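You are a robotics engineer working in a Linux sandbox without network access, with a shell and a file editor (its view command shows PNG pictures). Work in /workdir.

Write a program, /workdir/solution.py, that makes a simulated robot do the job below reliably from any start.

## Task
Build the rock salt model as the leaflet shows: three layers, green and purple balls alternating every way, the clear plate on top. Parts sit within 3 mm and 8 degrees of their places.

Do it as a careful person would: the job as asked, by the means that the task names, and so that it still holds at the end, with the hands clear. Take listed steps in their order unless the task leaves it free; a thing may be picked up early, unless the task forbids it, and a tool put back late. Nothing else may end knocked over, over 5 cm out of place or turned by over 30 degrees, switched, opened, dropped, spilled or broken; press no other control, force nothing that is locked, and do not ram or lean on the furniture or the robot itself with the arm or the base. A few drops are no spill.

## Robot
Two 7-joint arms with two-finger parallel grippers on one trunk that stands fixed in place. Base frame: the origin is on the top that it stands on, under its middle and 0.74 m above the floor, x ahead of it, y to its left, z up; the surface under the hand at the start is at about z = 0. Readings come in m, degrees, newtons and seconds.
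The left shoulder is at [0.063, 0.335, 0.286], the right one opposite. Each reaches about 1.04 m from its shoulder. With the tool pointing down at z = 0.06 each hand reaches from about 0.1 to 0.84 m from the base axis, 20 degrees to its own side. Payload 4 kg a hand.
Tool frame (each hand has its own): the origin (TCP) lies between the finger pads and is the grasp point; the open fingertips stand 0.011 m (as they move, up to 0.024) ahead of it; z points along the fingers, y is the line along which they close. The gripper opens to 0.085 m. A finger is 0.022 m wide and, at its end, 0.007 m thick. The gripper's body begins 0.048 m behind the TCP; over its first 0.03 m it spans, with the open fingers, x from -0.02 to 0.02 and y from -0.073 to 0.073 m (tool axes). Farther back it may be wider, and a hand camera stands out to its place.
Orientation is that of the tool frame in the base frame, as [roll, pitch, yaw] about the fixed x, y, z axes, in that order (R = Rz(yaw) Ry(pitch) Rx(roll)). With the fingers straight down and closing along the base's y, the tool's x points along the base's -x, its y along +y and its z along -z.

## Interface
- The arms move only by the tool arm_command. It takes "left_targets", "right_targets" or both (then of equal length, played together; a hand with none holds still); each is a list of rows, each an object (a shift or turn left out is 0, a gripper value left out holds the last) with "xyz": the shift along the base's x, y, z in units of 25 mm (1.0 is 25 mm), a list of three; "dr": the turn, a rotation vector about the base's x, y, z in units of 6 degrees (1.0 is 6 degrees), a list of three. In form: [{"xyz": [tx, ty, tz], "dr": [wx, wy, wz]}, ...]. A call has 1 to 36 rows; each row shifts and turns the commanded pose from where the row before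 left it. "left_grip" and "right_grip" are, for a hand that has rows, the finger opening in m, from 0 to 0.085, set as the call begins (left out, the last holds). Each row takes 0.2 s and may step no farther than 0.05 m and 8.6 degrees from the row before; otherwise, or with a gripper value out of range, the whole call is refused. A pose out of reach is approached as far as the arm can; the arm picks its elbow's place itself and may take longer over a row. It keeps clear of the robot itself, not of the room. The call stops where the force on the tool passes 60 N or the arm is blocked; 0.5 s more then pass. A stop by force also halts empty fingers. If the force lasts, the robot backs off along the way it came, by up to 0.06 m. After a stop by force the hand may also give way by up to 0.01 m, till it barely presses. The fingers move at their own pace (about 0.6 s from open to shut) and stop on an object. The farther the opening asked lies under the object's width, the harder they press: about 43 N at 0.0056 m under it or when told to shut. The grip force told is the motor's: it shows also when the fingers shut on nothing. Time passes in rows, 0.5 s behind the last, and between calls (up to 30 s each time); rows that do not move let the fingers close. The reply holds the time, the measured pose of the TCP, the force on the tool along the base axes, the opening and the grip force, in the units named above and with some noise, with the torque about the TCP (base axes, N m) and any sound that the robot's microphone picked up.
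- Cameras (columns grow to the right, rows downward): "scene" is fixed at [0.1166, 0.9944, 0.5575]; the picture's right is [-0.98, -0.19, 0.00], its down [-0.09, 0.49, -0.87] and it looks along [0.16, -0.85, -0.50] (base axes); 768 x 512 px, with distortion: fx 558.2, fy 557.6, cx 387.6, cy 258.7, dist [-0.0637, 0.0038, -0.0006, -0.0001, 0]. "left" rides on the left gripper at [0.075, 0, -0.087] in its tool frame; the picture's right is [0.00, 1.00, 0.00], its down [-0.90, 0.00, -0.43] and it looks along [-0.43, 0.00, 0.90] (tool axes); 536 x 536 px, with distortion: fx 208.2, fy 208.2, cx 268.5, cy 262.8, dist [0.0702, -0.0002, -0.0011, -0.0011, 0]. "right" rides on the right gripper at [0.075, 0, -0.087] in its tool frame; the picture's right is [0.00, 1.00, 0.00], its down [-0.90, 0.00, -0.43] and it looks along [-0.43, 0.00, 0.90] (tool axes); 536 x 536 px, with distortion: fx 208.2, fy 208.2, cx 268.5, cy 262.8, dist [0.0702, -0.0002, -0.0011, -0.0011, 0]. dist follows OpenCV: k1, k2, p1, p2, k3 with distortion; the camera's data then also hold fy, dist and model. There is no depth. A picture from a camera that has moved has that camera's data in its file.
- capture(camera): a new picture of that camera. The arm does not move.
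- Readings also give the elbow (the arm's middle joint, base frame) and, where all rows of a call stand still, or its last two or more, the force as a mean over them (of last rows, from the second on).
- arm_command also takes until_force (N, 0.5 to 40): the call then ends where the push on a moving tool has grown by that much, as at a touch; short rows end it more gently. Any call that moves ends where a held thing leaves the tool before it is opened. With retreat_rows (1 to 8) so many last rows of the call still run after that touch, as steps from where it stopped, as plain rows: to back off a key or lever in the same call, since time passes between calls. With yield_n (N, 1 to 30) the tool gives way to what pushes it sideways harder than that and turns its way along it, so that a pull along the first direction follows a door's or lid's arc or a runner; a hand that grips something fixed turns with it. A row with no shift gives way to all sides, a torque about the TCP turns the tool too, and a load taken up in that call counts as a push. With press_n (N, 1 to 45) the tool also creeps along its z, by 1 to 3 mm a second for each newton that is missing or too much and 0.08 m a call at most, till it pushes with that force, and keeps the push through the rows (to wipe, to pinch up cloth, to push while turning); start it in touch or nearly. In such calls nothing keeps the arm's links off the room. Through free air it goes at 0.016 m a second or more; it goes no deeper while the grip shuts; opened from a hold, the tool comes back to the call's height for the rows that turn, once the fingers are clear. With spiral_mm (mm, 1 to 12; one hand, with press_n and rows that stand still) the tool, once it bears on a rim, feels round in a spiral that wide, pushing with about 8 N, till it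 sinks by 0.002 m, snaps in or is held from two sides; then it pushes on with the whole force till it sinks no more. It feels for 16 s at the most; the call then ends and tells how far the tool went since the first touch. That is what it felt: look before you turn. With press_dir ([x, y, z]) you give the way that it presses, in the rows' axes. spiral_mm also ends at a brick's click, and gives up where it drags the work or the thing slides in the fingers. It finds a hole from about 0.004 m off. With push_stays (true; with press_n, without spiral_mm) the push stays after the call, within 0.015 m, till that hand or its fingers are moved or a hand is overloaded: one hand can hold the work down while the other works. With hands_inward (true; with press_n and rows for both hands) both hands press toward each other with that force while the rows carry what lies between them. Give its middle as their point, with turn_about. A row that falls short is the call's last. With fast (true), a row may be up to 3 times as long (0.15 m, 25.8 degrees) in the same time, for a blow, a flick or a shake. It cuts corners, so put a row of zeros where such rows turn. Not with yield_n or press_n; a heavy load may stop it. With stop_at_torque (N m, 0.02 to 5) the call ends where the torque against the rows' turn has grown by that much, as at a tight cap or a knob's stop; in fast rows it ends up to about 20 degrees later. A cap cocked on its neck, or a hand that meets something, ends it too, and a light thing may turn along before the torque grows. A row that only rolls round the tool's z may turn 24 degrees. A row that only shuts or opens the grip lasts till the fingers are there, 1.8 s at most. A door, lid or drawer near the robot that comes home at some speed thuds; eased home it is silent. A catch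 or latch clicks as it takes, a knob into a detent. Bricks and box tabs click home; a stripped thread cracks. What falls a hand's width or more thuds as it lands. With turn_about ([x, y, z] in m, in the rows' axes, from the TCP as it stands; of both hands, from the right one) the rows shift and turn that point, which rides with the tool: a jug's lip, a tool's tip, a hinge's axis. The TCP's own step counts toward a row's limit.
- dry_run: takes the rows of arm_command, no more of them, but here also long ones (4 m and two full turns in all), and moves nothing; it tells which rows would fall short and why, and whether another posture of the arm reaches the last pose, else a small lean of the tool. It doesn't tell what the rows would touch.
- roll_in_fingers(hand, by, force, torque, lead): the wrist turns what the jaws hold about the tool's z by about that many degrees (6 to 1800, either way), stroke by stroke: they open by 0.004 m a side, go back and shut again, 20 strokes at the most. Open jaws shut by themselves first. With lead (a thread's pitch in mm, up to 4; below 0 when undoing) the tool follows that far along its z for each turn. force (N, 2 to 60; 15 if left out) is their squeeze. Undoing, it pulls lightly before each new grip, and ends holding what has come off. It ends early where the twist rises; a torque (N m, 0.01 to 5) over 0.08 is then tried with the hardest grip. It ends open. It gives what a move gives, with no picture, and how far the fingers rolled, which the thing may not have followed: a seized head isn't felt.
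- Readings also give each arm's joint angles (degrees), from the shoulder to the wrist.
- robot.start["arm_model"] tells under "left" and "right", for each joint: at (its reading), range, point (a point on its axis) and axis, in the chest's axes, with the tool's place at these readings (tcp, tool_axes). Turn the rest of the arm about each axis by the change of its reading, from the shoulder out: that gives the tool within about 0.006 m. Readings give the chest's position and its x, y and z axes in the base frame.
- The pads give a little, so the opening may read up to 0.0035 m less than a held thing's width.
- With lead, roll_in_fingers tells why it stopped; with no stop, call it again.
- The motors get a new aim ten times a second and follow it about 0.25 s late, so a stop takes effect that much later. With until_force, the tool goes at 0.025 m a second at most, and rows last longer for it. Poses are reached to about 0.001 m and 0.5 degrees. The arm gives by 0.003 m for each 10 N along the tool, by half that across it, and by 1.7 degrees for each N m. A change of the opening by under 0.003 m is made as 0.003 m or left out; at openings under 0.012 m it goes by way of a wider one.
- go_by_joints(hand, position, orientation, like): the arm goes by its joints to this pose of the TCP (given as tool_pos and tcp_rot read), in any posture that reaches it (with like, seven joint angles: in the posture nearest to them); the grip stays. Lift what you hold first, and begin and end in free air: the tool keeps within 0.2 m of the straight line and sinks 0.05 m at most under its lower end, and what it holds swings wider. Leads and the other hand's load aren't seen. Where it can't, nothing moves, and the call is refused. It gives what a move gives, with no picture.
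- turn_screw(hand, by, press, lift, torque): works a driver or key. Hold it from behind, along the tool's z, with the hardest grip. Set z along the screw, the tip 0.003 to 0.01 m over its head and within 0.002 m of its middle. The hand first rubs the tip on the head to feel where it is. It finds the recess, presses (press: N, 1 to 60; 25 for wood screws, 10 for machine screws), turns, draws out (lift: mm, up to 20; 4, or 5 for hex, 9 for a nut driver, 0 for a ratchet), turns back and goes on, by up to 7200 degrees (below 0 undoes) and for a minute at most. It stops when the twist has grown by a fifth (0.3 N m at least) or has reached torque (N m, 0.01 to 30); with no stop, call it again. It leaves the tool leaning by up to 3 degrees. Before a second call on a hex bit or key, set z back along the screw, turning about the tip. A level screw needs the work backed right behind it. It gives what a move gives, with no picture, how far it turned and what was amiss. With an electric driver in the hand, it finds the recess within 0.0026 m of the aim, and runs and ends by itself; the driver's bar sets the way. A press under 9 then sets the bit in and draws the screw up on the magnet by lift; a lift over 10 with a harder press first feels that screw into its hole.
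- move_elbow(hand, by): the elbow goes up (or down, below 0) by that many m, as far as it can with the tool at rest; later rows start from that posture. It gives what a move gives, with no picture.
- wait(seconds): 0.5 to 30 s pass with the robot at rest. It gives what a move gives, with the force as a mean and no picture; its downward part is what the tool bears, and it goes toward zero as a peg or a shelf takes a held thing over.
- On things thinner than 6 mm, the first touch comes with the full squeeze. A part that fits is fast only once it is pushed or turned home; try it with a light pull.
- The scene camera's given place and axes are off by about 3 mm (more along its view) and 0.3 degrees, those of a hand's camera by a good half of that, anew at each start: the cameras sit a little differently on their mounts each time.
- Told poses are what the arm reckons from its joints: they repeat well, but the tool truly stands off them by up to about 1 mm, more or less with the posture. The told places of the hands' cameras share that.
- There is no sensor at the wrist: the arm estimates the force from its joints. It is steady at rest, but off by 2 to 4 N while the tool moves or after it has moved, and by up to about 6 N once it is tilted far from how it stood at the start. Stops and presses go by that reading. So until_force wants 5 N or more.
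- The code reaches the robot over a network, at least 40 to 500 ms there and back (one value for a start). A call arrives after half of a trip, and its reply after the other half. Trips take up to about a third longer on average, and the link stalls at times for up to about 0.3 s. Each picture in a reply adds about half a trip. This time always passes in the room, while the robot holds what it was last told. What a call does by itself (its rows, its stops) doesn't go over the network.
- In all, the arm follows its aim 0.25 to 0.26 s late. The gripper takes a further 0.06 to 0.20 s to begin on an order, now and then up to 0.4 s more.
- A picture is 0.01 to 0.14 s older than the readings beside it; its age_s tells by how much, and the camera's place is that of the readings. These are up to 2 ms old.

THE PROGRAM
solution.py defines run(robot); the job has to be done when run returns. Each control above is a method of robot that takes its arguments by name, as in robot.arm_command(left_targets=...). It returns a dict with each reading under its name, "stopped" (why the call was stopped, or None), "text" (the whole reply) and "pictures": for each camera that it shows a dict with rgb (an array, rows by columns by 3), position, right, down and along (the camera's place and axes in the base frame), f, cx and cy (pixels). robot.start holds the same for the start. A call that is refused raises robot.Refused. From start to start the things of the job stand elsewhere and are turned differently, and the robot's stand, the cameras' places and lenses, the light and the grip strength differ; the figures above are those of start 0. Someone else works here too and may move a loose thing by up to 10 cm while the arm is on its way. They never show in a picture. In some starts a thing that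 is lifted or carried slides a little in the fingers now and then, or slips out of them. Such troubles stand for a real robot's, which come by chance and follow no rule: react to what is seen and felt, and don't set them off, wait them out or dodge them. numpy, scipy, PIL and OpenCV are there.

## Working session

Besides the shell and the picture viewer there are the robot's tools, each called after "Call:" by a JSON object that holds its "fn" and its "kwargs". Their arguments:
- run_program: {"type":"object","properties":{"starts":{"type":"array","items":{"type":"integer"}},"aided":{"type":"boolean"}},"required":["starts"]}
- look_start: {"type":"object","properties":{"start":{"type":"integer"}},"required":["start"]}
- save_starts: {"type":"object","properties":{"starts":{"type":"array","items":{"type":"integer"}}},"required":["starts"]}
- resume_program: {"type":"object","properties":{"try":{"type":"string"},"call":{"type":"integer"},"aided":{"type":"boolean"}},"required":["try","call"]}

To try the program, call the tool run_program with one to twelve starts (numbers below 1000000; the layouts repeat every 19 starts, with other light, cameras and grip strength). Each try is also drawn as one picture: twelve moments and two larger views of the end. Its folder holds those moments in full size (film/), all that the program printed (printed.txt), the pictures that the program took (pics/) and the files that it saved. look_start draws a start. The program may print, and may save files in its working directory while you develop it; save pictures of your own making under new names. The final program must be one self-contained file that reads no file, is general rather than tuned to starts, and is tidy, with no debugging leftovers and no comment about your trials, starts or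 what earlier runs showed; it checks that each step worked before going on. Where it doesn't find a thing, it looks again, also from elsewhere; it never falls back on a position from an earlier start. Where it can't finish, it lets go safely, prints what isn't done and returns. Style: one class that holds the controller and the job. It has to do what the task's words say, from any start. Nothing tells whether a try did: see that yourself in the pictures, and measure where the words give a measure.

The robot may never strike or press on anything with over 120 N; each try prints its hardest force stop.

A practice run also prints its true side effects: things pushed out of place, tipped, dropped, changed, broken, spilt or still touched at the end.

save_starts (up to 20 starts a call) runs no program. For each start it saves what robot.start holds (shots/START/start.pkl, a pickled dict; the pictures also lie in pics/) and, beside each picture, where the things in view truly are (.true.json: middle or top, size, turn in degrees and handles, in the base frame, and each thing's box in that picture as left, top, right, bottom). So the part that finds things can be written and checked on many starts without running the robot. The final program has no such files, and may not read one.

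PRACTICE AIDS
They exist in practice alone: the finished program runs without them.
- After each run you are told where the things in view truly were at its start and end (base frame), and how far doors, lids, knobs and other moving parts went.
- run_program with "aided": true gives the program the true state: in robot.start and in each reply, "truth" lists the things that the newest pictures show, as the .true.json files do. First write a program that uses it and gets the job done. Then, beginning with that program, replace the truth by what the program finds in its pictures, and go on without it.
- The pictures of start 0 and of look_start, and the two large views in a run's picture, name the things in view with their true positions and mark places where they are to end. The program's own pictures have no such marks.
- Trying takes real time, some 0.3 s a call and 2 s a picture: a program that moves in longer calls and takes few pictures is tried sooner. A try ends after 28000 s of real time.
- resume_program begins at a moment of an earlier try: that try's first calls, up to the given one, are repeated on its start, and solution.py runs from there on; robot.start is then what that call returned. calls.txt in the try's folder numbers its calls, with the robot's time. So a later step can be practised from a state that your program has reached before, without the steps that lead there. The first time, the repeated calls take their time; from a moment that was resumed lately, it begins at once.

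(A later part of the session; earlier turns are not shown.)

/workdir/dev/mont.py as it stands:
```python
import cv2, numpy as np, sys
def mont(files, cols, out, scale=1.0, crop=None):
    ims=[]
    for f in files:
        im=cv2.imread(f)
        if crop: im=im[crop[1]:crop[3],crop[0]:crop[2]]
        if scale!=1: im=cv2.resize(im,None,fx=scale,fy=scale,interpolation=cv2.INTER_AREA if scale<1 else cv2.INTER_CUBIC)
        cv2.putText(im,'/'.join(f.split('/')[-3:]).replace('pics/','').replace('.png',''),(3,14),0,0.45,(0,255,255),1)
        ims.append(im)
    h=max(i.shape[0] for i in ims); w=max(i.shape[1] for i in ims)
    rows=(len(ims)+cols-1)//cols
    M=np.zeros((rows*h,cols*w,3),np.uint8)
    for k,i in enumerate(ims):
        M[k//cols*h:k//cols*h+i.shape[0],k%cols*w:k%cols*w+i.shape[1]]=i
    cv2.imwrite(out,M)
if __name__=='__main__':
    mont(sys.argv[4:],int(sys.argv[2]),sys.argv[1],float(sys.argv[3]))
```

View /workdir/dev/a.png

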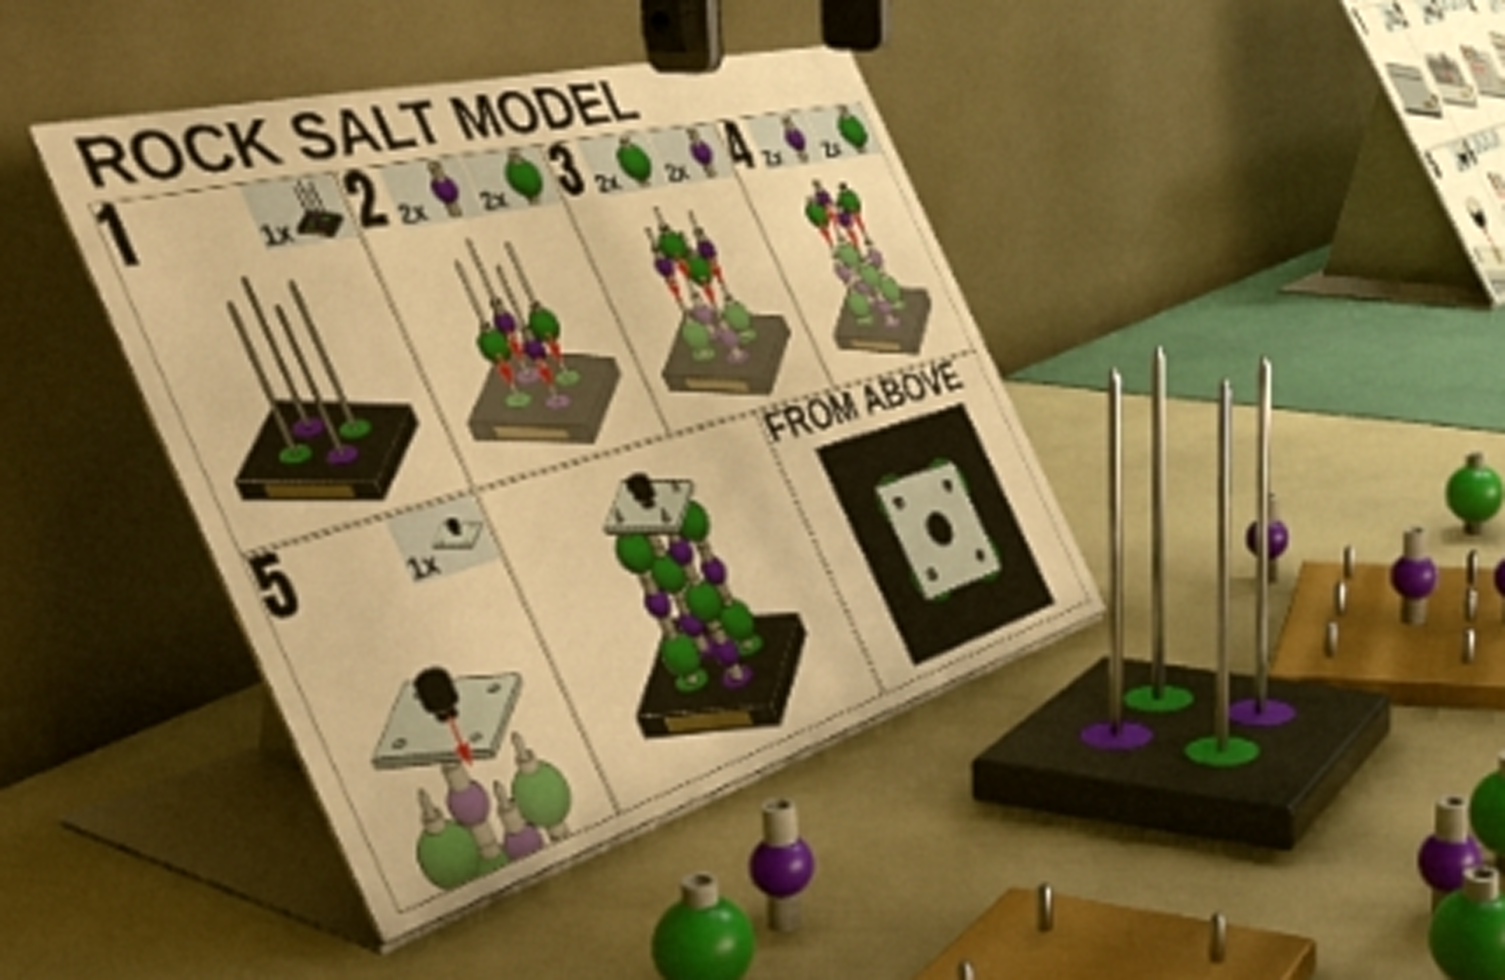

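```bash
cd /workdir && cat > dev/common.py <<'E'
import numpy as np, pickle, cv2
from scipy.spatial.transform import Rotation as Rot
def Rof(rpy): return Rot.from_euler('xyz',rpy,degrees=True).as_matrix()
def toolR(yaw,tilt=0):
    return Rot.from_euler('z',yaw,degrees=True).as_matrix()@Rot.from_euler('y',tilt,degrees=True).as_matrix()@np.diag([-1.,1,-1])
class B:
    def __init__(s,robot):
        s.r=robot; s.last=robot.start; s.n=0
        s.p={h:np.array(robot.start[h+'_tool_pos']) for h in('left','right')}
        s.R={h:Rof(robot.start[h+'_tcp_rot']) for h in('left','right')}
    def rows(s,h,p,R,step=0.04,ang=7.5):
        d=np.array(p)-s.p[h]; w=Rot.from_matrix(R@s.R[h].T).as_rotvec(degrees=True)
        n=max(1,int(np.ceil(max(np.linalg.norm(d)/step,np.linalg.norm(w)/ang))))
        return [{'xyz':list(d/n/0.025),'dr':list(w/n/6)} for _ in range(n)]
    def go(s,h,p,R=None,grip=None,step=0.04,**kw):
        if R is None: R=s.R[h]
        rows=s.rows(h,p,R,step)
        for i in range(0,len(rows),36):
            a={h+'_targets':rows[i:i+36]}
            if grip is not None: a[h+'_grip']=grip
            s.last=o=s.r.arm_command(**a,**kw)
        s.p[h]=np.array(p,float); s.R[h]=R
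        print('go',h,np.round(p,4),'->',o[h+'_tool_pos'],o[h+'_tcp_rot'],'F',o[h+'_force'],'w',o[h+'_width'],o[h+'_grip_force'],o['stopped'],'t',o['t'],list(o.get('pictures',{})))
        return o
    def cap(s,c):
        o=s.r.capture(camera=c); s.n+=1
        pickle.dump(o,open(f'cap{s.n:03d}.pkl','wb'))
        return o
E
cat dev/common.py > solution.py; cat >> solution.py <<'E'
def run(robot):
    b=B(robot)
    print([k for k in dir(robot) if not k.startswith('_')])
    print(robot.start.get('truth'))
    o=b.go('right',[0.30,-0.15,0.33],toolR(0))
    print(o['text']); print(o.keys())
    o=b.go('left',[0.40,0.17,0.33],toolR(0)); o=b.cap('left'); print(o['text']); print(o.keys())
    b.go('left',[0.40,0.17,0.22]); b.cap('left')
    b.go('left',[0.40,0.17,0.19]); b.cap('left')
    b.go('left',[0.40,0.17,0.25]); 
    b.go('left',[0.33,0.17,0.25],toolR(180-1e-3,-40)) ; b.cap('left'); b.cap('scene')
    b.go('left',[0.33,0.17,0.25],toolR(90,0))
    b.go('left',[0.184,0.173,0.25],toolR(0,0))
    b.go('left',[0.184,0.173,0.10]); b.cap('left')
    b.go('left',[0.184,0.173,0.024],grip=0.05); b.cap('left')
    b.go('left',[0.184,0.173,0.024],grip=0.028); b.go('left',[0.184,0.173,0.024]); b.cap('left')
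    b.go('left',[0.184,0.173,0.22]); b.cap('left'); b.cap('scene')
    b.go('left',[0.37,0.17,0.20]); b.cap('left'); b.cap('scene')
E
```

```text
(no output)
```

Call:
{"fn": "run_program", "kwargs": {"starts": [0], "aided": true}}

```text
start 0: the program ran to its end; ended at 30 s after 26 calls; force stops 0; side effects: none; picture: runs/002_start0/film.png
truly, at the start (base frame, m): lattice base middle [0.382, 0.17, 0.083], turned -170.0 degrees; green chloride ball middle [0.187, -0.154, 0.022], turned 67.0 degrees; purple sodium ball middle [0.371, -0.046, 0.022], turned -86.0 degrees; green chloride ball middle [0.35, -0.24, 0.022], turned -17.0 degrees; purple sodium ball middle [0.385, -0.004, 0.022], turned 99.0 degrees; purple sodium ball middle [0.303, 0.032, 0.034], turned -64.0 degrees; green chloride ball middle [0.421, 0.05, 0.022], turned -144.0 degrees; purple sodium ball middle [0.208, 0.238, 0.022], turned -84.0 degrees; green chloride ball middle [0.184, 0.173, 0.022], turned 148.0 degrees; green chloride ball middle [0.28, 0.539, 0.022], turned 121.0 degrees; purple sodium ball middle [0.237, 0.134, 0.022], turned 110.0 degrees; green chloride ball middle [0.15, 0.497, 0.022], turned -93.0 degrees; purple sodium ball middle [0.328, 0.277, 0.022], turned 90.0 degrees; top plate middle [0.147, 0.005, 0.014], turned 165.0 degrees; peg board middle [0.295, -0.03, 0.014], turned -90.0 degrees; leaflet middle [0.622, 0.185, 0.133], turned -95.0 degrees
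truly, at the end (base frame, m): lattice base middle [0.382, 0.17, 0.083], turned -170.0 degrees; green chloride ball middle [0.187, -0.154, 0.022], turned 67.0 degrees; purple sodium ball middle [0.371, -0.046, 0.022], turned -86.0 degrees; green chloride ball middle [0.35, -0.24, 0.022], turned -17.0 degrees; purple sodium ball middle [0.385, -0.004, 0.022], turned 99.0 degrees; purple sodium ball middle [0.303, 0.032, 0.034], turned -64.0 degrees; green chloride ball middle [0.421, 0.05, 0.022], turned -144.0 degrees; purple sodium ball middle [0.208, 0.238, 0.022], turned -84.0 degrees; green chloride ball middle [0.184, 0.173, 0.022], turned 148.0 degrees; green chloride ball middle [0.28, 0.539, 0.022], turned 121.0 degrees; purple sodium ball middle [0.233, 0.086, 0.011], turned 166.0 degrees; green chloride ball middle [0.15, 0.497, 0.022], turned -93.0 degrees; purple sodium ball middle [0.328, 0.277, 0.022], turned 90.0 degrees; top plate middle [0.147, 0.005, 0.014], turned 165.0 degrees; leaflet middle [0.622, 0.185, 0.133], turned -95.0 degrees; peg board middle [0.295, -0.03, 0.014], turned -90.0 degrees
9, -0.1504, 0.3298]
right_tcp_rot: [179.8, 0.1, 179.9]
right_force: [-0.8, 0.3, 1.1]
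right_ft_torque: [0.08, -0.24, -0.12]
right_width: 0.0851
right_grip_force: 0.1
right_joint angles: [39.0, -1.3, 2.5, 103.6, -0.1, 77.4, 143.4]
right_elbow: [0.0561, -0.3401, 0.7059]
right joints allow a turn about the tool's z of: [310.0, -30.0]
chest position: [0.0001, -0.0001, 0.2857]
chest axes: [[1.0, 0.0, 0.0], [0.0, 1.0, 0.0], [0.0, 0.0, 1.0]]
dict_keys(['stopped', 'text', 't', 'left_tool_pos', 'left_tcp_rot', 'left_force', 'left_ft_torque', 'left_width', 'left_grip_force', 'left_joint angles', 'left_elbow', 'right_tool_pos', 'right_tcp_rot', 'right_force', 'right_ft_torque', 'right_width', 'right_grip_force', 'right_joint angles', 'right_elbow', "right joints allow a turn about the tool's z of", 'chest position', 'chest axes', 'truth', 'pictures'])
go left [0.4  0.17 0.33] -> [0.401, 0.1719, 0.33] [-180.0, 0.1, -180.0] F [-0.3, 1.0, -1.4] w 0.0851 0.1 None t 4.6 []
taken
dict_keys(['stopped', 'text', 'taken', 'truth', 'pictures'])
go left [0.4  0.17 0.22] -> [0.3998, 0.1695, 0.22] [-180.0, 0.1, 179.9] F [0.0, 0.2, -0.5] w 0.0851 0.0 None t 7.0 []
go left [0.4  0.17 0.19] -> [0.4001, 0.171, 0.19] [179.9, 0.0, -180.0] F [-0.4, 0.2, 0.0] w 0.0851 0.2 None t 8.2 []
go left [0.4  0.17 0.25] -> [0.4005, 0.1704, 0.2497] [-180.0, 0.1, 179.9] F [0.1, 0.4, -0.5] w 0.0851 0.0 None t 9.8 []
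go left [0.33 0.17 0.25] -> [0.3837, 0.1701, 0.2499] [166.6, 5.0, -141.3] F [-1.2, 0.8, -1.0] w 0.0851 0.2 None t 11.9 []
go left [0.33 0.17 0.25] -> [0.3837, 0.1704, 0.2501] [-164.0, 34.3, 139.1] F [0.1, -1.8, -0.6] w 0.0851 0.0 None t 15.9 []
go left [0.184 0.173 0.25 ] -> [0.2378, 0.1727, 0.25] [-164.3, 34.1, 48.8] F [-0.9, 1.3, -0.7] w 0.0851 0.1 None t 19.0 []
go left [0.184 0.173 0.1  ] -> [0.2374, 0.1731, 0.0997] [-164.0, 34.3, 49.1] F [-1.1, 1.8, -1.3] w 0.0851 0.1 None t 20.5 []
go left [0.184 0.173 0.024] -> [0.2367, 0.1727, 0.0257] [-165.3, 34.5, 49.0] F [-4.5, 2.9, 4.4] w 0.0511 0.4 None t 21.9 []
go left [0.184 0.173 0.024] -> [0.2385, 0.1726, 0.0258] [-165.7, 34.3, 48.9] F [-0.2, 2.4, 6.7] w 0.029 2.0 None t 23.4 []
go left [0.184 0.173 0.024] -> [0.2385, 0.1727, 0.0258] [-165.6, 34.3, 48.9] F [-0.2, 2.6, 6.9] w 0.029 2.1 None t 24.3 []
go left [0.184 0.173 0.22 ] -> [0.237, 0.1722, 0.2194] [-164.2, 34.1, 49.1] F [-1.5, 0.8, -1.0] w 0.028 0.0 None t 26.3 []
go left [0.37 0.17 0.2 ] -> [0.4235, 0.1705, 0.1994] [-163.7, 34.4, 49.2] F [-2.1, 2.6, -0.2] w 0.028 0.0 None t 28.7 []
```

```bash
cd /workdir && ls -R runs/002_start0 | head -80; cat runs/002_start0/calls.txt; head -c 600 runs/002_start0/printed.txt
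```

```text
runs/002_start0:
calls.txt
cap001.pkl
cap002.pkl
cap003.pkl
cap004.pkl
cap005.pkl
cap006.pkl
cap007.pkl
cap008.pkl
cap009.pkl
cap010.pkl
cap011.pkl
cap012.pkl
film
film.png
pics
printed.txt
solution.py

runs/002_start0/film:
00_0s.png
01_7s.png
02_7s.png
03_12s.png
04_12s.png
05_19s.png
06_19s.png
07_24s.png
08_27s.png
09_29s.png
10_29s.png
11_30s.png

runs/002_start0/pics:
000_left.json
000_left.png
000_right.json
000_right.png
000_scene.json
000_scene.png
003_left.json
003_left.png
006_left.json
006_left.png
008_left.json
008_left.png
011_left.json
011_left.png
013_scene.json
013_scene.png
018_left.json
018_left.png
020_left.json
020_left.png
024_left.json
024_left.png
026_left.json
026_left.png
027_scene.json
027_scene.png
029_left.json
029_left.png
030_scene.json
030_scene.png
1 1.7 s arm_command
2 4.6 s arm_command
3 4.8 s capture
4 7.0 s arm_command
5 7.2 s capture
6 8.2 s arm_command
7 8.5 s capture
8 9.8 s arm_command
9 11.9 s arm_command
10 12.1 s capture
11 12.4 s capture
12 15.9 s arm_command
13 19.0 s arm_command
14 20.5 s arm_command
15 20.7 s capture
16 21.9 s arm_command
17 22.2 s capture
18 23.4 s arm_command
19 24.3 s arm_command
20 24.5 s capture
21 26.3 s arm_command
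22 26.6 s capture
23 26.9 s capture
24 28.7 s arm_command
25 28.9 s capture
26 29.4 s capture
['Refused', 'start']
[{'name': 'lattice base', 'centre': [0.382, 0.17, 0.083], 'size': [0.13, 0.13, 0.166], 'yaw': -170.0, 'tilt': 0, 'foot_top_z': [0.0, 0.166]}, {'name': 'green chloride ball', 'centre': [0.187, -0.154, 0.022], 'size': [0.032, 0.032, 0.044], 'yaw': 67.0, 'tilt': 0, 'foot_top_z': [0.0, 0.044]}, {'name': 'purple sodium ball', 'centre': [0.371, -0.046, 0.022], 'size': [0.022, 0.022, 0.044], 'yaw': -86.0, 'tilt': 0, 'foot_top_z': [0.0, 0.044]}, {'name': 'green chloride ball', 'centre': [0.35, -0.24, 0.022], 'size': [0.032, 0.032, 0.044], 'yaw': -17.0, 'tilt': 0, 'foot_top_z': [0.
```

View /workdir/runs/002_start0/film.png

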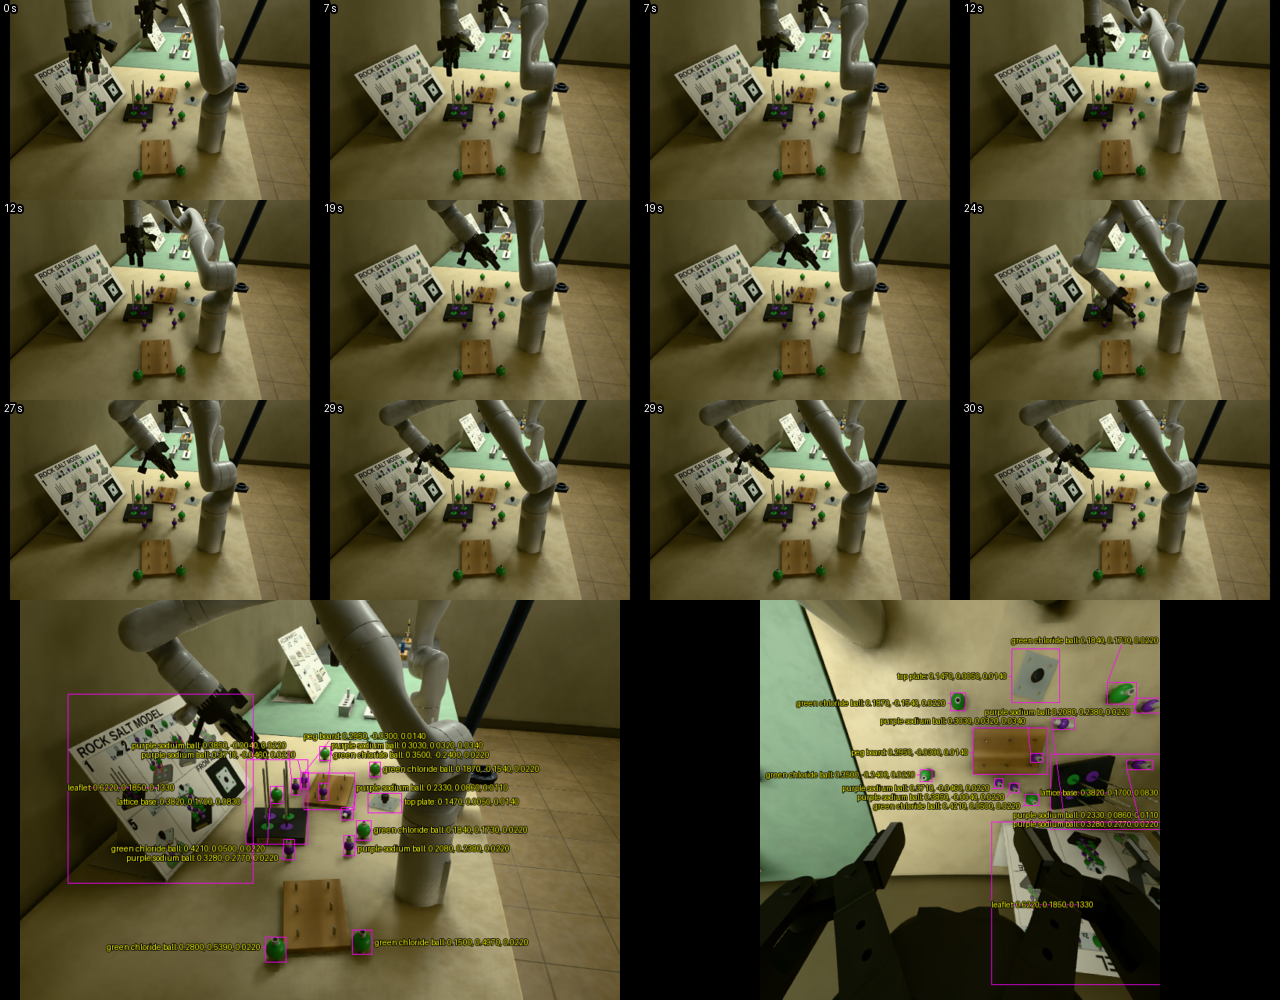

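```bash
cd /workdir && python3 dev/mont.py dev/a.png 2 1.7 runs/002_start0/pics/{003,006,008,020}_left.png
```

```text
(no output)
```

View /workdir/dev/a.png

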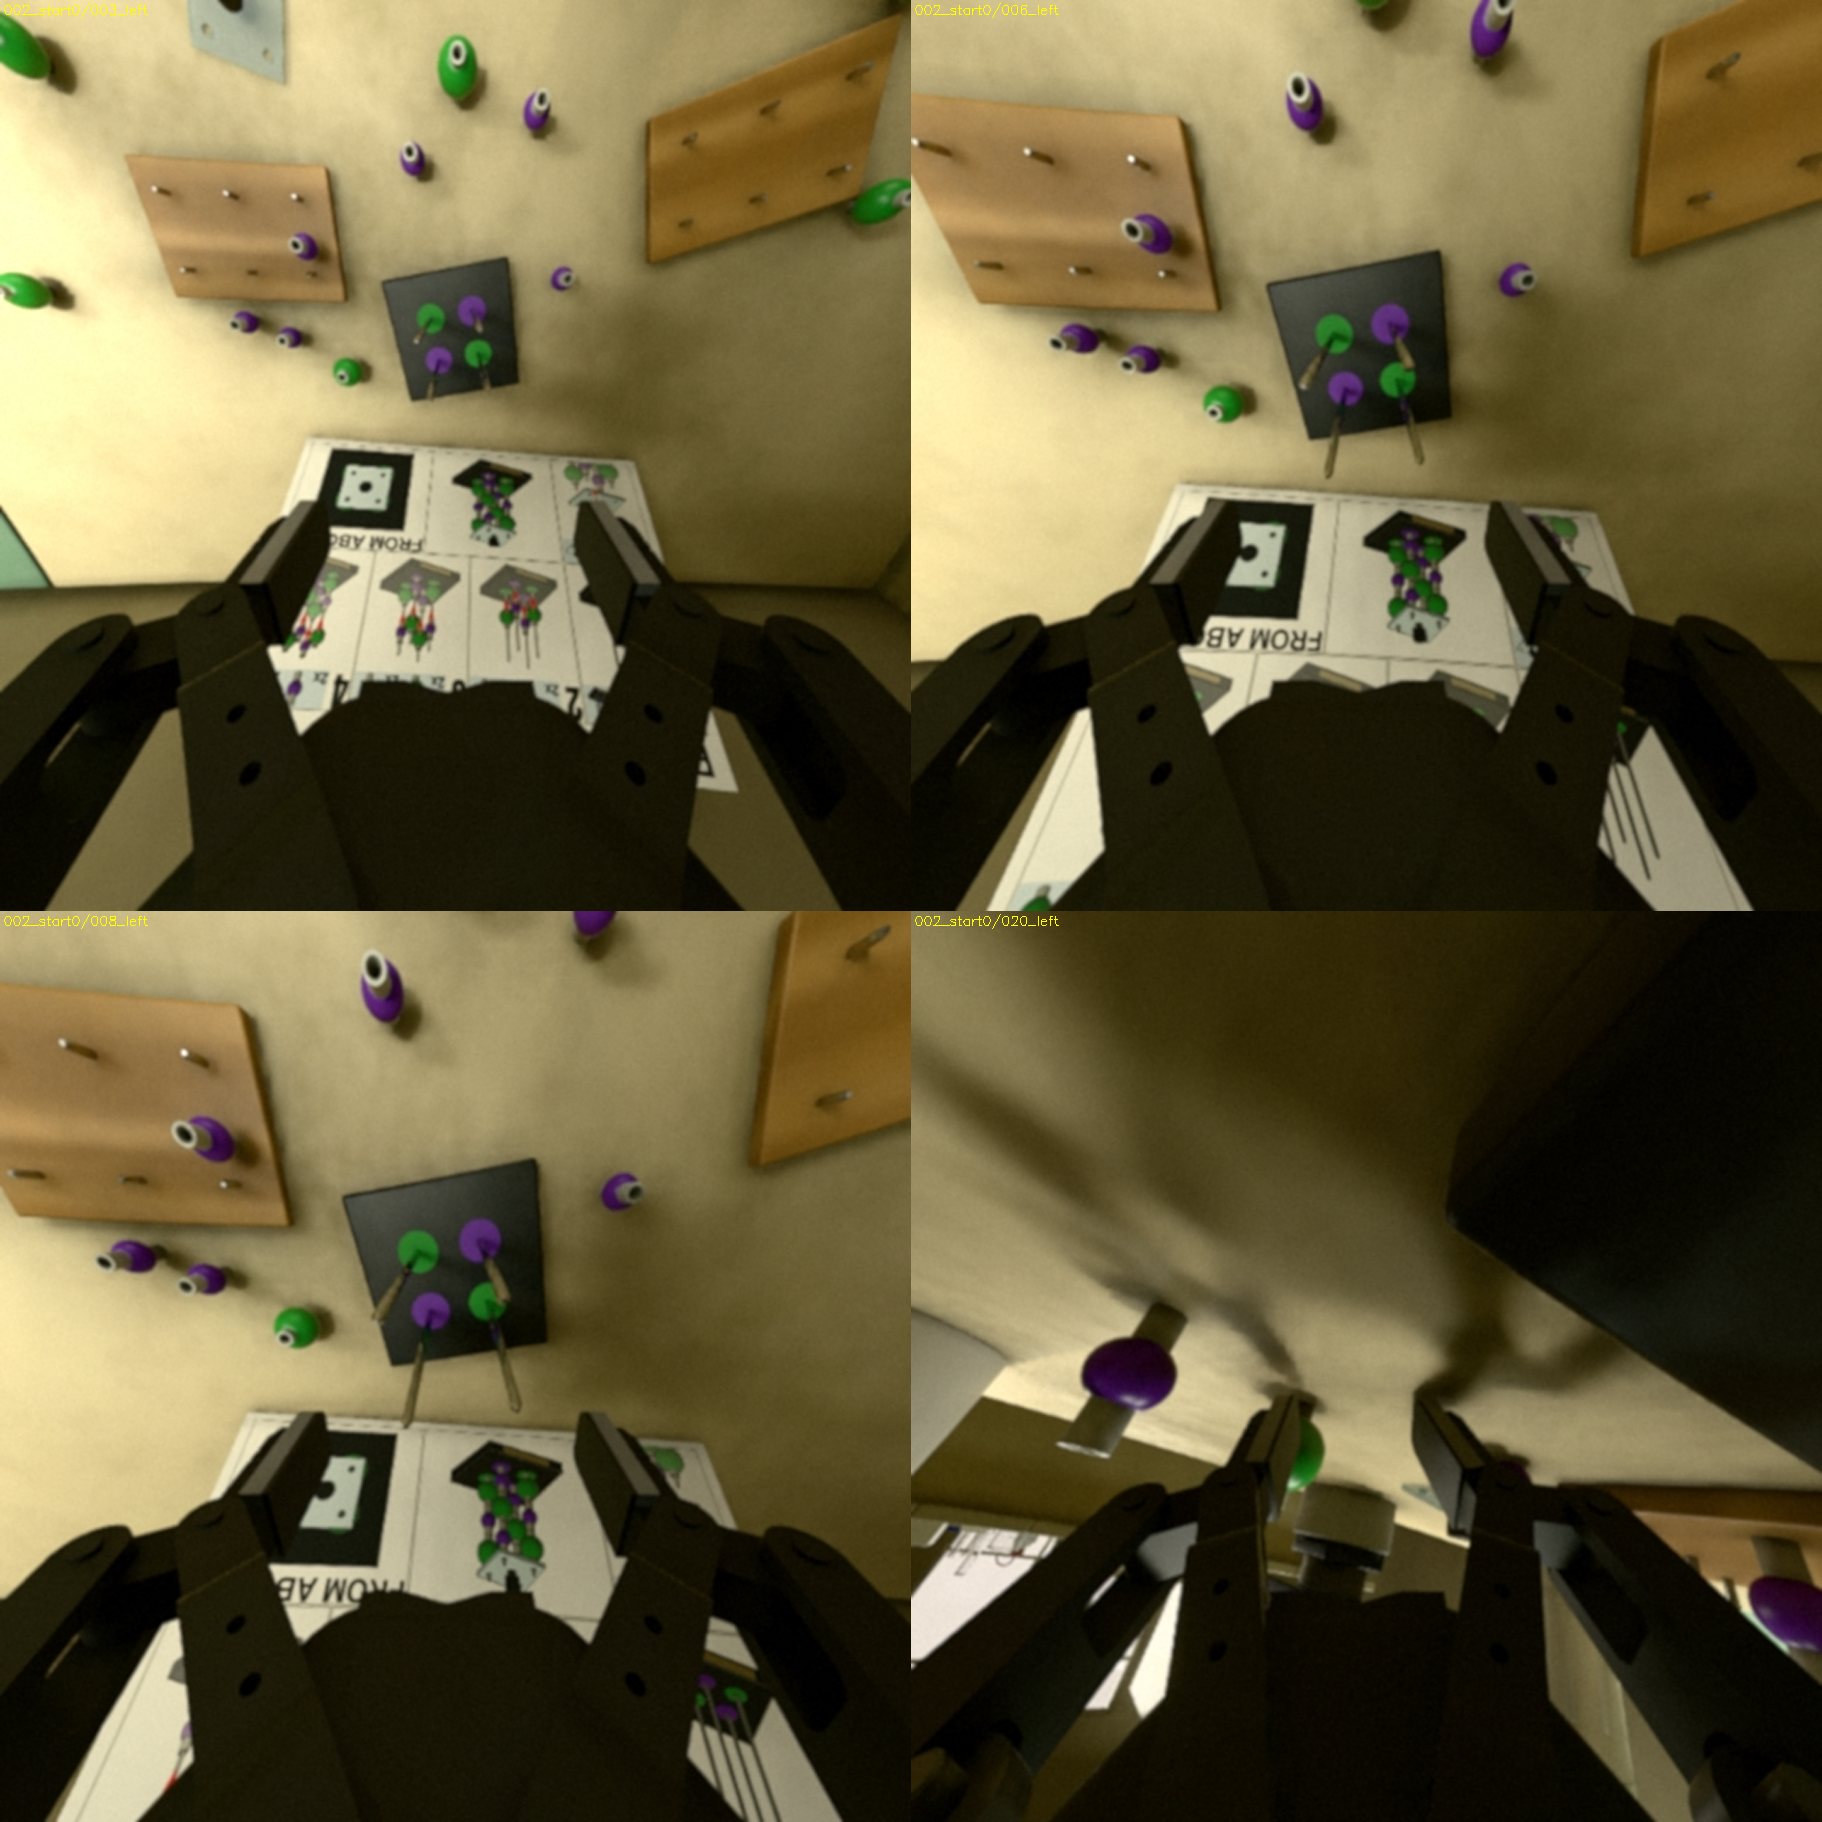

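```bash
cd /workdir && cat > dev/cam.py <<'E'
import numpy as np, cv2, json, pickle
class Cam:
    def __init__(s,d,rgb=None):
        s.p=np.array(d['position'],float); R=np.array([d['right'],d['down'],d['along']],float).T
        u,_,v=np.linalg.svd(R); s.R=u@v
        s.K=np.array([[d['f'],0,d['cx']],[0,d.get('fy',d['f']),d['cy']],[0,0,1.]]); s.d=np.array(d['dist'],float); s.rgb=d.get('rgb',rgb)
    def proj(s,P):
        P=np.atleast_2d(P); X=(P-s.p)@s.R
        return cv2.projectPoints(X,np.zeros(3),np.zeros(3),s.K,s.d)[0][:,0]
    def ray(s,uv):
        n=cv2.undistortPointsIter(np.array(uv,float).reshape(-1,1,2),s.K,s.d,None,None,(3,50,1e-9))[:,0]
        d=np.c_[n,np.ones(len(n))]@s.R.T
        return d/np.linalg.norm(d,axis=1)[:,None]
    def onz(s,uv,z):
        d=s.ray(uv); return s.p+d*((z-s.p[2])/d[:,2])[:,None]
    def ortho(s,c,z,half,res):
        n=int(round(2*half/res)); g=(np.arange(n)-(n-1)/2)*res
        X,Y=np.meshgrid(c[0]+g,c[1]-g); P=np.c_[X.ravel(),Y.ravel(),np.full(X.size,z)]
        uv=s.proj(P).astype(np.float32).reshape(n,n,2)
        return cv2.remap(s.rgb,uv[...,0],uv[...,1],cv2.INTER_CUBIC)
def load(f):
    return Cam(json.load(open(f+'.json')),cv2.imread(f+'.png')[...,::-1].copy())
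def save(f,rgb): cv2.imwrite(f,np.ascontiguousarray(rgb[...,::-1]))
E
python3 - <<'E'
import sys; sys.path.insert(0,'dev')
from cam import *
out=[]
for n in ['003','006','008']:
    c=load(f'runs/002_start0/pics/{n}_left'); print(c.p)
    o=c.ortho([0.382,0.17],0.018,0.09,0.0004); out.append(o)
    f=o.astype(float)
    for name,m in (('g',(f[...,1]>1.6*f[...,0])&(f[...,1]>1.6*f[...,2])&(f[...,1]>40)),('p',(f[...,2]>1.5*f[...,1])&(f[...,2]>40))):
        k,l,st,ce=cv2.connectedComponentsWithStats(m.astype(np.uint8))
        for i in range(1,k):
            if st[i,4]>800:
                cn=cv2.findContours((l==i).astype(np.uint8),0,1)[0][0]
                (x,y),r=cv2.minEnclosingCircle(cn)
                print(n,name,np.round([0.382+(x-224.5)*.0004,0.17-(y-224.5)*.0004,r*.0004],4))
c=load('runs/002_start0/pics/008_left')
row2=[c.ortho([0.237,0.134],0.044,0.0225,0.0001),c.ortho([0.303,0.032],0.056,0.0225,0.0001),c.ortho([0.382,0.17],0.166,0.045,0.0002)]
save('dev/a.png',np.vstack([np.hstack(out),np.hstack(row2)]))
E
```

```text
[0.3251 0.1715 0.4173]
003 g [0.4014 0.1945 0.0174]
003 g [0.3655 0.1446 0.0153]
003 p [0.3585 0.1873 0.0152]
003 p [0.4087 0.1518 0.0152]
[0.3248 0.17   0.3071]
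006 g [0.4006 0.194  0.0164]
006 g [0.3657 0.1445 0.0154]
006 p [0.3583 0.1874 0.0152]
006 p [0.4087 0.1515 0.0154]
[0.3248 0.1711 0.2775]
008 g [0.4013 0.1937 0.0155]
008 g [0.3658 0.1443 0.0152]
008 p [0.3586 0.1874 0.0151]
008 p [0.409  0.1513 0.0155]
```

View /workdir/dev/a.png

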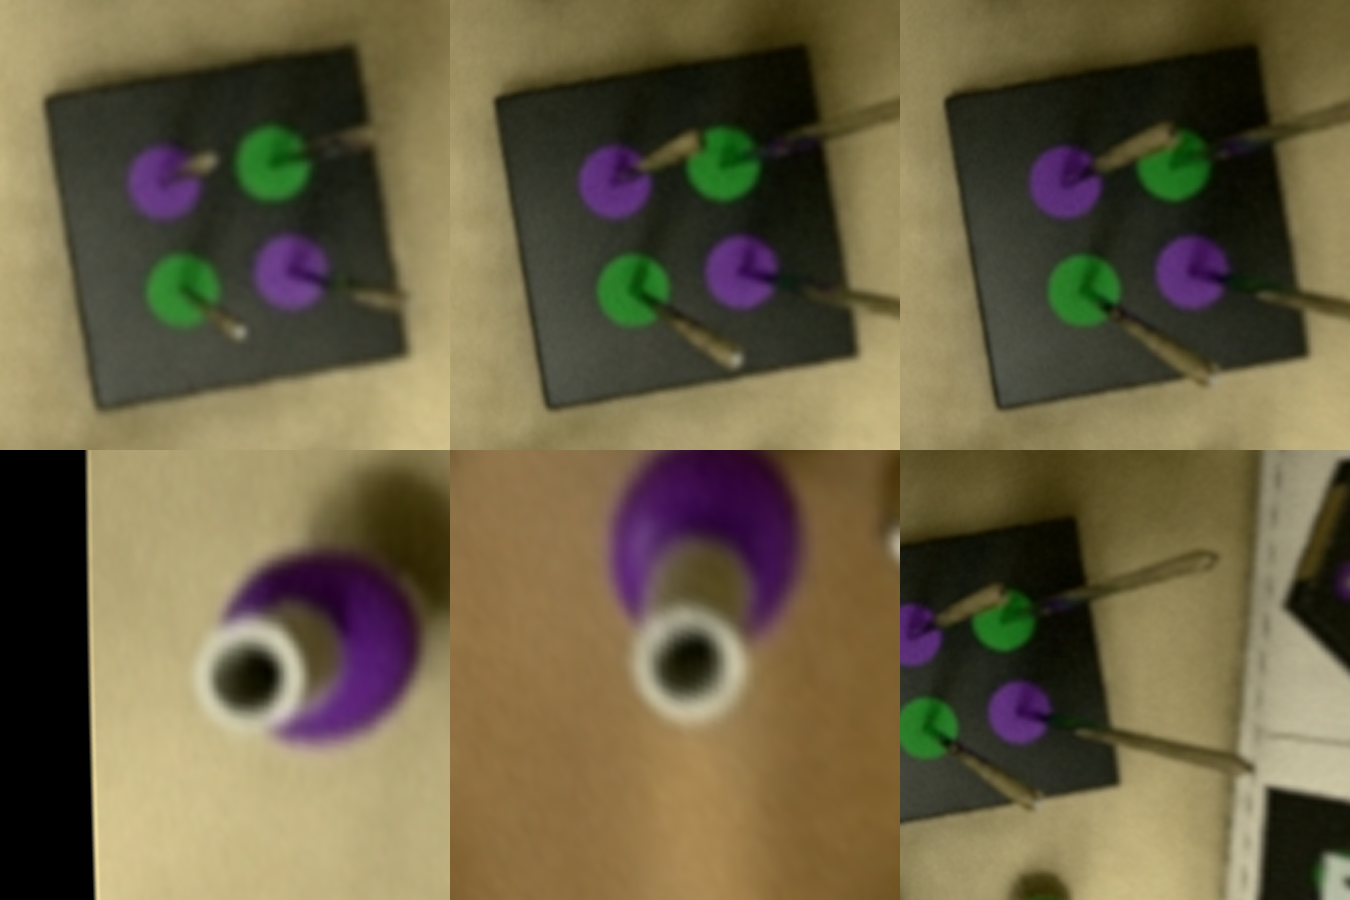

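```bash
cd /workdir && cat > dev/common.py <<'E'
import numpy as np, pickle, cv2
from scipy.spatial.transform import Rotation as Rot
np.set_printoptions(precision=4,suppress=True,linewidth=200)
def Rof(rpy): return Rot.from_euler('xyz',rpy,degrees=True).as_matrix()
def toolR(psi,tilt=0):
    return Rot.from_euler('ZY',[psi,tilt],degrees=True).as_matrix()@np.diag([1.,-1,-1])
class B:
    def __init__(s,robot):
        s.r=robot; s.last=robot.start; s.n=0
        s.p={h:np.array(robot.start[h+'_tool_pos']) for h in('left','right')}
        s.R={h:Rof(robot.start[h+'_tcp_rot']) for h in('left','right')}
        s.a={h:np.array([180.,0]) for h in s.p}
    def go(s,h,p=None,psi=None,tilt=None,grip=None,step=0.04,still=0,show=False,**kw):
        p=s.p[h] if p is None else np.array(p,float)
        a=np.array([s.a[h][0] if psi is None else psi,s.a[h][1] if tilt is None else tilt])
        n=max(1,int(np.ceil(max(np.linalg.norm(p-s.p[h])/step,np.linalg.norm(a-s.a[h])/7.5))))
        rows=[];R0=s.R[h]
        for i in range(1,n+1):
            R=toolR(*(s.a[h]+(a-s.a[h])*i/n))
            rows.append({'xyz':list((p-s.p[h])/n/0.025),'dr':list(Rot.from_matrix(R@R0.T).as_rotvec(degrees=True)/6)}); R0=R
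        rows+=[{'xyz':[0,0,0]}]*still
        for i in range(0,len(rows),36):
            k={h+'_targets':rows[i:i+36]}
            if grip is not None: k[h+'_grip']=grip
            s.last=o=s.r.arm_command(**k,**kw)
        s.p[h]=p; s.R[h]=R; s.a[h]=a
        e=np.array(o[h+'_tool_pos'])-p; er=Rot.from_matrix(Rof(o[h+'_tcp_rot'])@R.T).as_rotvec(degrees=True)
        print('go',h[0],p,a,'err',np.round(e*1000,1),np.round(er,1),'F',o[h+'_force'],'w',o[h+'_width'],o[h+'_grip_force'],o['stopped'],'t',o['t'],'J',np.round(o[h+'_joint angles']).astype(int),{k:v for k,v in o.items() if not k.startswith(('left','right','chest','truth','pictures','text','stopped')) and k!='t'})
        if show or o['stopped']: print(o['text'].split('left_tool_pos')[0], o['text'].split('chest axes')[-1][60:])
        if o['stopped'] or np.linalg.norm(e)>0.006:
            s.p[h]=np.array(o[h+'_tool_pos']); s.R[h]=Rof(o[h+'_tcp_rot'])
        return o
    def cap(s,c,tag=''):
        o=s.r.capture(camera=c); s.n+=1
        o['state']={k:v for k,v in s.last.items() if k not in('pictures',)}
        pickle.dump(o,open(f'cap{s.n:03d}.pkl','wb')); print('cap',s.n,c,tag)
        return o
E
cat dev/common.py > solution.py; cat >> solution.py <<'E'
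def run(robot):
    b=B(robot); h='left'
    b.go('right',[0.30,-0.35,0.33],90)
    b.go(h,[0.30,0.30,0.30],55)
    b.go(h,[0.184,0.173,0.25],55,grip=0.055)
    b.go(h,[0.184,0.173,0.10],still=2); b.cap(h)
    b.go(h,[0.184,0.173,0.034],still=2); b.cap(h)
    b.go(h,grip=0.026,still=3); b.cap(h)
    b.go(h,[0.184,0.173,0.24]); b.cap(h)
    a=np.radians(55); u=np.array([np.cos(a),np.sin(a),0]); v=np.array([-u[1],u[0],0])
    rod=np.array([0.382,0.17,0])+0.0311*u
    z0=0.166+0.034
    b.go(h,rod+[0,0,0.24],still=2); b.cap(h)
    for du,dv in [(0,0),(0,1.5),(0,-1.5),(1.5,0),(-1.5,0),(0,2.5),(0,-2.5),(2.5,0),(-2.5,0)]:
        q=rod+u*du/1000+v*dv/1000
        print('---',du,dv)
        b.go(h,q+[0,0,z0+0.006],still=2); b.cap(h,'above')
        b.go(h,q+[0,0,z0-0.015],step=0.003,until_force=6); b.cap(h,'in')
        b.go(h,b.p[h]*[1,1,0]+[0,0,z0+0.006],step=0.01)
    b.go(h,rod+[0,0,z0+0.006],still=2); b.cap(h,'above')
    b.go(h,rod+[0,0,z0-0.015],step=0.003,until_force=6)
    b.go(h,rod+[0,0,0.124],step=0.005,until_force=6); b.cap(h,'deep'); b.cap('scene')
    b.go(h,grip=0.042,still=3,show=True); b.cap(h,'deep')
    b.go(h,rod+[0,0,0.24]); o=b.cap(h); print(o['truth'])
E
```

```text
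(no output)
```

Call:
{"fn": "run_program", "kwargs": {"starts": [0], "aided": true}}

```text
start 0: the program ran to its end; ended at 85 s after 68 calls; force stops 0; side effects: none; picture: runs/003_start0/film.png
truly, at the start (base frame, m): lattice base middle [0.382, 0.17, 0.083], turned -170.0 degrees; green chloride ball middle [0.187, -0.154, 0.022], turned 67.0 degrees; purple sodium ball middle [0.371, -0.046, 0.022], turned -86.0 degrees; green chloride ball middle [0.35, -0.24, 0.022], turned -17.0 degrees; purple sodium ball middle [0.385, -0.004, 0.022], turned 99.0 degrees; purple sodium ball middle [0.303, 0.032, 0.034], turned -64.0 degrees; green chloride ball middle [0.421, 0.05, 0.022], turned -144.0 degrees; purple sodium ball middle [0.208, 0.238, 0.022], turned -84.0 degrees; green chloride ball middle [0.184, 0.173, 0.022], turned 148.0 degrees; green chloride ball middle [0.28, 0.539, 0.022], turned 121.0 degrees; purple sodium ball middle [0.237, 0.134, 0.022], turned 110.0 degrees; green chloride ball middle [0.15, 0.497, 0.022], turned -93.0 degrees; purple sodium ball middle [0.328, 0.277, 0.022], turned 90.0 degrees; top plate middle [0.147, 0.005, 0.014], turned 165.0 degrees; peg board middle [0.295, -0.03, 0.014], turned -90.0 degrees; leaflet middle [0.622, 0.185, 0.133], turned -95.0 degrees
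truly, at the end (base frame, m): lattice base middle [0.382, 0.17, 0.083], turned -170.0 degrees; green chloride ball middle [0.187, -0.154, 0.022], turned 67.0 degrees; purple sodium ball middle [0.371, -0.046, 0.022], turned -86.0 degrees; green chloride ball middle [0.35, -0.24, 0.022], turned -17.0 degrees; purple sodium ball middle [0.385, -0.004, 0.022], turned 99.0 degrees; purple sodium ball middle [0.303, 0.032, 0.034], turned -64.0 degrees; green chloride ball middle [0.421, 0.05, 0.022], turned -144.0 degrees; purple sodium ball middle [0.208, 0.238, 0.022], turned -84.0 degrees; green chloride ball middle [0.184, 0.173, 0.022], turned 148.0 degrees; green chloride ball middle [0.28, 0.539, 0.022], turned 121.0 degrees; purple sodium ball middle [0.237, 0.134, 0.022], turned 110.0 degrees; green chloride ball middle [0.15, 0.497, 0.022], turned -93.0 degrees; purple sodium ball middle [0.328, 0.277, 0.022], turned 90.0 degrees; top plate middle [0.147, 0.005, 0.014], turned 165.0 degrees; leaflet middle [0.622, 0.185, 0.133], turned -95.0 degrees; peg board middle [0.295, -0.03, 0.014], turned -90.0 degrees
 [55.  0.] err [-0.1 -0.5  1.9] [-0.1 -0.2 -0. ] F [-1.3, -0.4, -1.9] w 0.0423 0.0 None t 84.9 J [-106  -32  -97  104  -33   74  -37] {}
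cap 28 left 
[{'name': 'lattice base', 'centre': [0.382, 0.17, 0.083], 'size': [0.13, 0.13, 0.166], 'yaw': -170.0, 'tilt': 0, 'foot_top_z': [0.0, 0.166]}, {'name': 'green chloride ball', 'centre': [0.187, -0.154, 0.022], 'size': [0.032, 0.032, 0.044], 'yaw': 67.0, 'tilt': 0, 'foot_top_z': [0.0, 0.044]}, {'name': 'purple sodium ball', 'centre': [0.371, -0.046, 0.022], 'size': [0.022, 0.022, 0.044], 'yaw': -86.0, 'tilt': 0, 'foot_top_z': [0.0, 0.044]}, {'name': 'green chloride ball', 'centre': [0.35, -0.24, 0.022], 'size': [0.032, 0.032, 0.044], 'yaw': -17.0, 'tilt': 0, 'foot_top_z': [0.0, 0.044]}, {'name': 'purple sodium ball', 'centre': [0.385, -0.004, 0.022], 'size': [0.022, 0.022, 0.044], 'yaw': 99.0, 'tilt': 0, 'foot_top_z': [0.0, 0.044]}, {'name': 'purple sodium ball', 'centre': [0.303, 0.032, 0.034], 'size': [0.022, 0.022, 0.044], 'yaw': -64.0, 'tilt': 0, 'foot_top_z': [0.012, 0.056]}, {'name': 'green chloride ball', 'centre': [0.421, 0.05, 0.022], 'size': [0.032, 0.032, 0.044], 'yaw': -144.0, 'tilt': 0, 'foot_top_z': [0.0, 0.044]}, {'name': 'purple sodium ball', 'centre': [0.208, 0.238, 0.022], 'size': [0.022, 0.022, 0.044], 'yaw': -84.0, 'tilt': 0, 'foot_top_z': [0.0, 0.044]}, {'name': 'green chloride ball', 'centre': [0.184, 0.173, 0.022], 'size': [0.032, 0.032, 0.044], 'yaw': 148.0, 'tilt': 0, 'foot_top_z': [0.0, 0.044]}, {'name': 'green chloride ball', 'centre': [0.28, 0.539, 0.022], 'size': [0.032, 0.032, 0.044], 'yaw': 121.0, 'tilt': 0, 'foot_top_z': [0.0, 0.044]}, {'name': 'purple sodium ball', 'centre': [0.237, 0.134, 0.022], 'size': [0.022, 0.022, 0.044], 'yaw': 110.0, 'tilt': 0, 'foot_top_z': [0.0, 0.044]}, {'name': 'green chloride ball', 'centre': [0.15, 0.497, 0.022], 'size': [0.032, 0.032, 0.044], 'yaw': -93.0, 'tilt': 0, 'foot_top_z': [0.0, 0.044]}, {'name':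 'purple sodium ball', 'centre': [0.328, 0.277, 0.022], 'size': [0.022, 0.022, 0.044], 'yaw': 90.0, 'tilt': 0, 'foot_top_z': [0.0, 0.044]}, {'name': 'top plate', 'centre': [0.147, 0.005, 0.014], 'size': [0.068, 0.068, 0.027], 'yaw': 165.0, 'tilt': 0, 'foot_top_z': [0.0, 0.027]}, {'name': 'leaflet', 'centre': [0.622, 0.185, 0.133], 'size': [0.42, 0.193, 0.265], 'yaw': -95.0, 'tilt': 0, 'foot_top_z': [0.0, 0.265]}, {'name': 'peg board', 'centre': [0.295, -0.03, 0.014], 'size': [0.17, 0.11, 0.028], 'yaw': -90.0, 'tilt': 0, 'foot_top_z': [0.0, 0.028]}]
```

```bash
cd /workdir && grep -v "^\[{" runs/003_start0/printed.txt | cut -c1-200 | head -16; python3 dev/mont.py dev/a.png 4 0.8 $(ls runs/003_start0/pics/*_left.png | sed -n 2,5p)
```

```text
go r [ 0.3  -0.35  0.33] [90.  0.] err [-0.1 -1.5  0.3] [ 0.2 -0.1 -0. ] F [-1.5, 0.2, 1.3] w 0.0851 0.1 None t 3.2 J [ 25 -11  25 111   4  79  88] {}
go l [0.3 0.3 0.3] [55.  0.] err [-0.9 -0.1  0.1] [ 0.2 -0.1 -0.2] F [-0.4, 0.5, -0.5] w 0.0851 0.1 None t 7.3 J [ 51 -12  36 116   7  73 -73] {}
go l [0.184 0.173 0.25 ] [55.  0.] err [-1.1  0.4  0.2] [-0.  -0.  -0.1] F [0.8, 0.4, -1.1] w 0.0553 0.1 None t 9.1 J [  61  -12    7  128    2   64 -109] {}
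go l [0.184 0.173 0.1  ] [55.  0.] err [-0.5 -1.   0.1] [-0.1  0.1 -0. ] F [0.1, 0.3, -1.7] w 0.0553 0.2 None t 14.7 J [-71 -34 -93 145 -51  46 -37] {}
cap 1 left 
go l [0.184 0.173 0.034] [55.  0.] err [ 0.4 -1.1 62.8] [0.4 0.1 0. ] F [-0.2, -0.2, -0.8] w 0.0553 0.0 None t 16.2 J [-71 -42 -87 145 -55  54 -30] {}
cap 2 left 
go l [0.1844 0.1719 0.0968] [55.  0.] err [ 0.1 -1.  -0.3] [-0.1  0.1 -0. ] F [0.5, -0.4, -0.6] w 0.0262 0.1 None t 18.2 J [-71 -42 -86 145 -56  54 -28] {}
cap 3 left 
go l [0.184 0.173 0.24 ] [55.  0.] err [ 0.1  0.1 -0.5] [-0.1 -0.2 -0. ] F [0.0, -0.5, -1.5] w 0.0262 0.2 None t 20.0 J [-48 -39 -54 128 -31  79 -47] {}
cap 4 left 
go l [0.3998 0.1955 0.24  ] [55.  0.] err [ 0.3 -0.6 -0.2] [-0.1  0.1 -0. ] F [-0.5, -0.1, -0.5] w 0.0262 0.1 None t 22.7 J [-106  -32  -97  104  -34   74  -36] {}
cap 5 left 
--- 0 0
go l [0.3998 0.1955 0.206 ] [55.  0.] err [ 0.1 -0.5 -0.2] [-0.1  0.1 -0. ] F [-0.8, 0.6, -1.1] w 0.0262 0.1 None t 24.3 J [-108  -35 -100  108  -37   70  -34] {}
cap 6 left above
```

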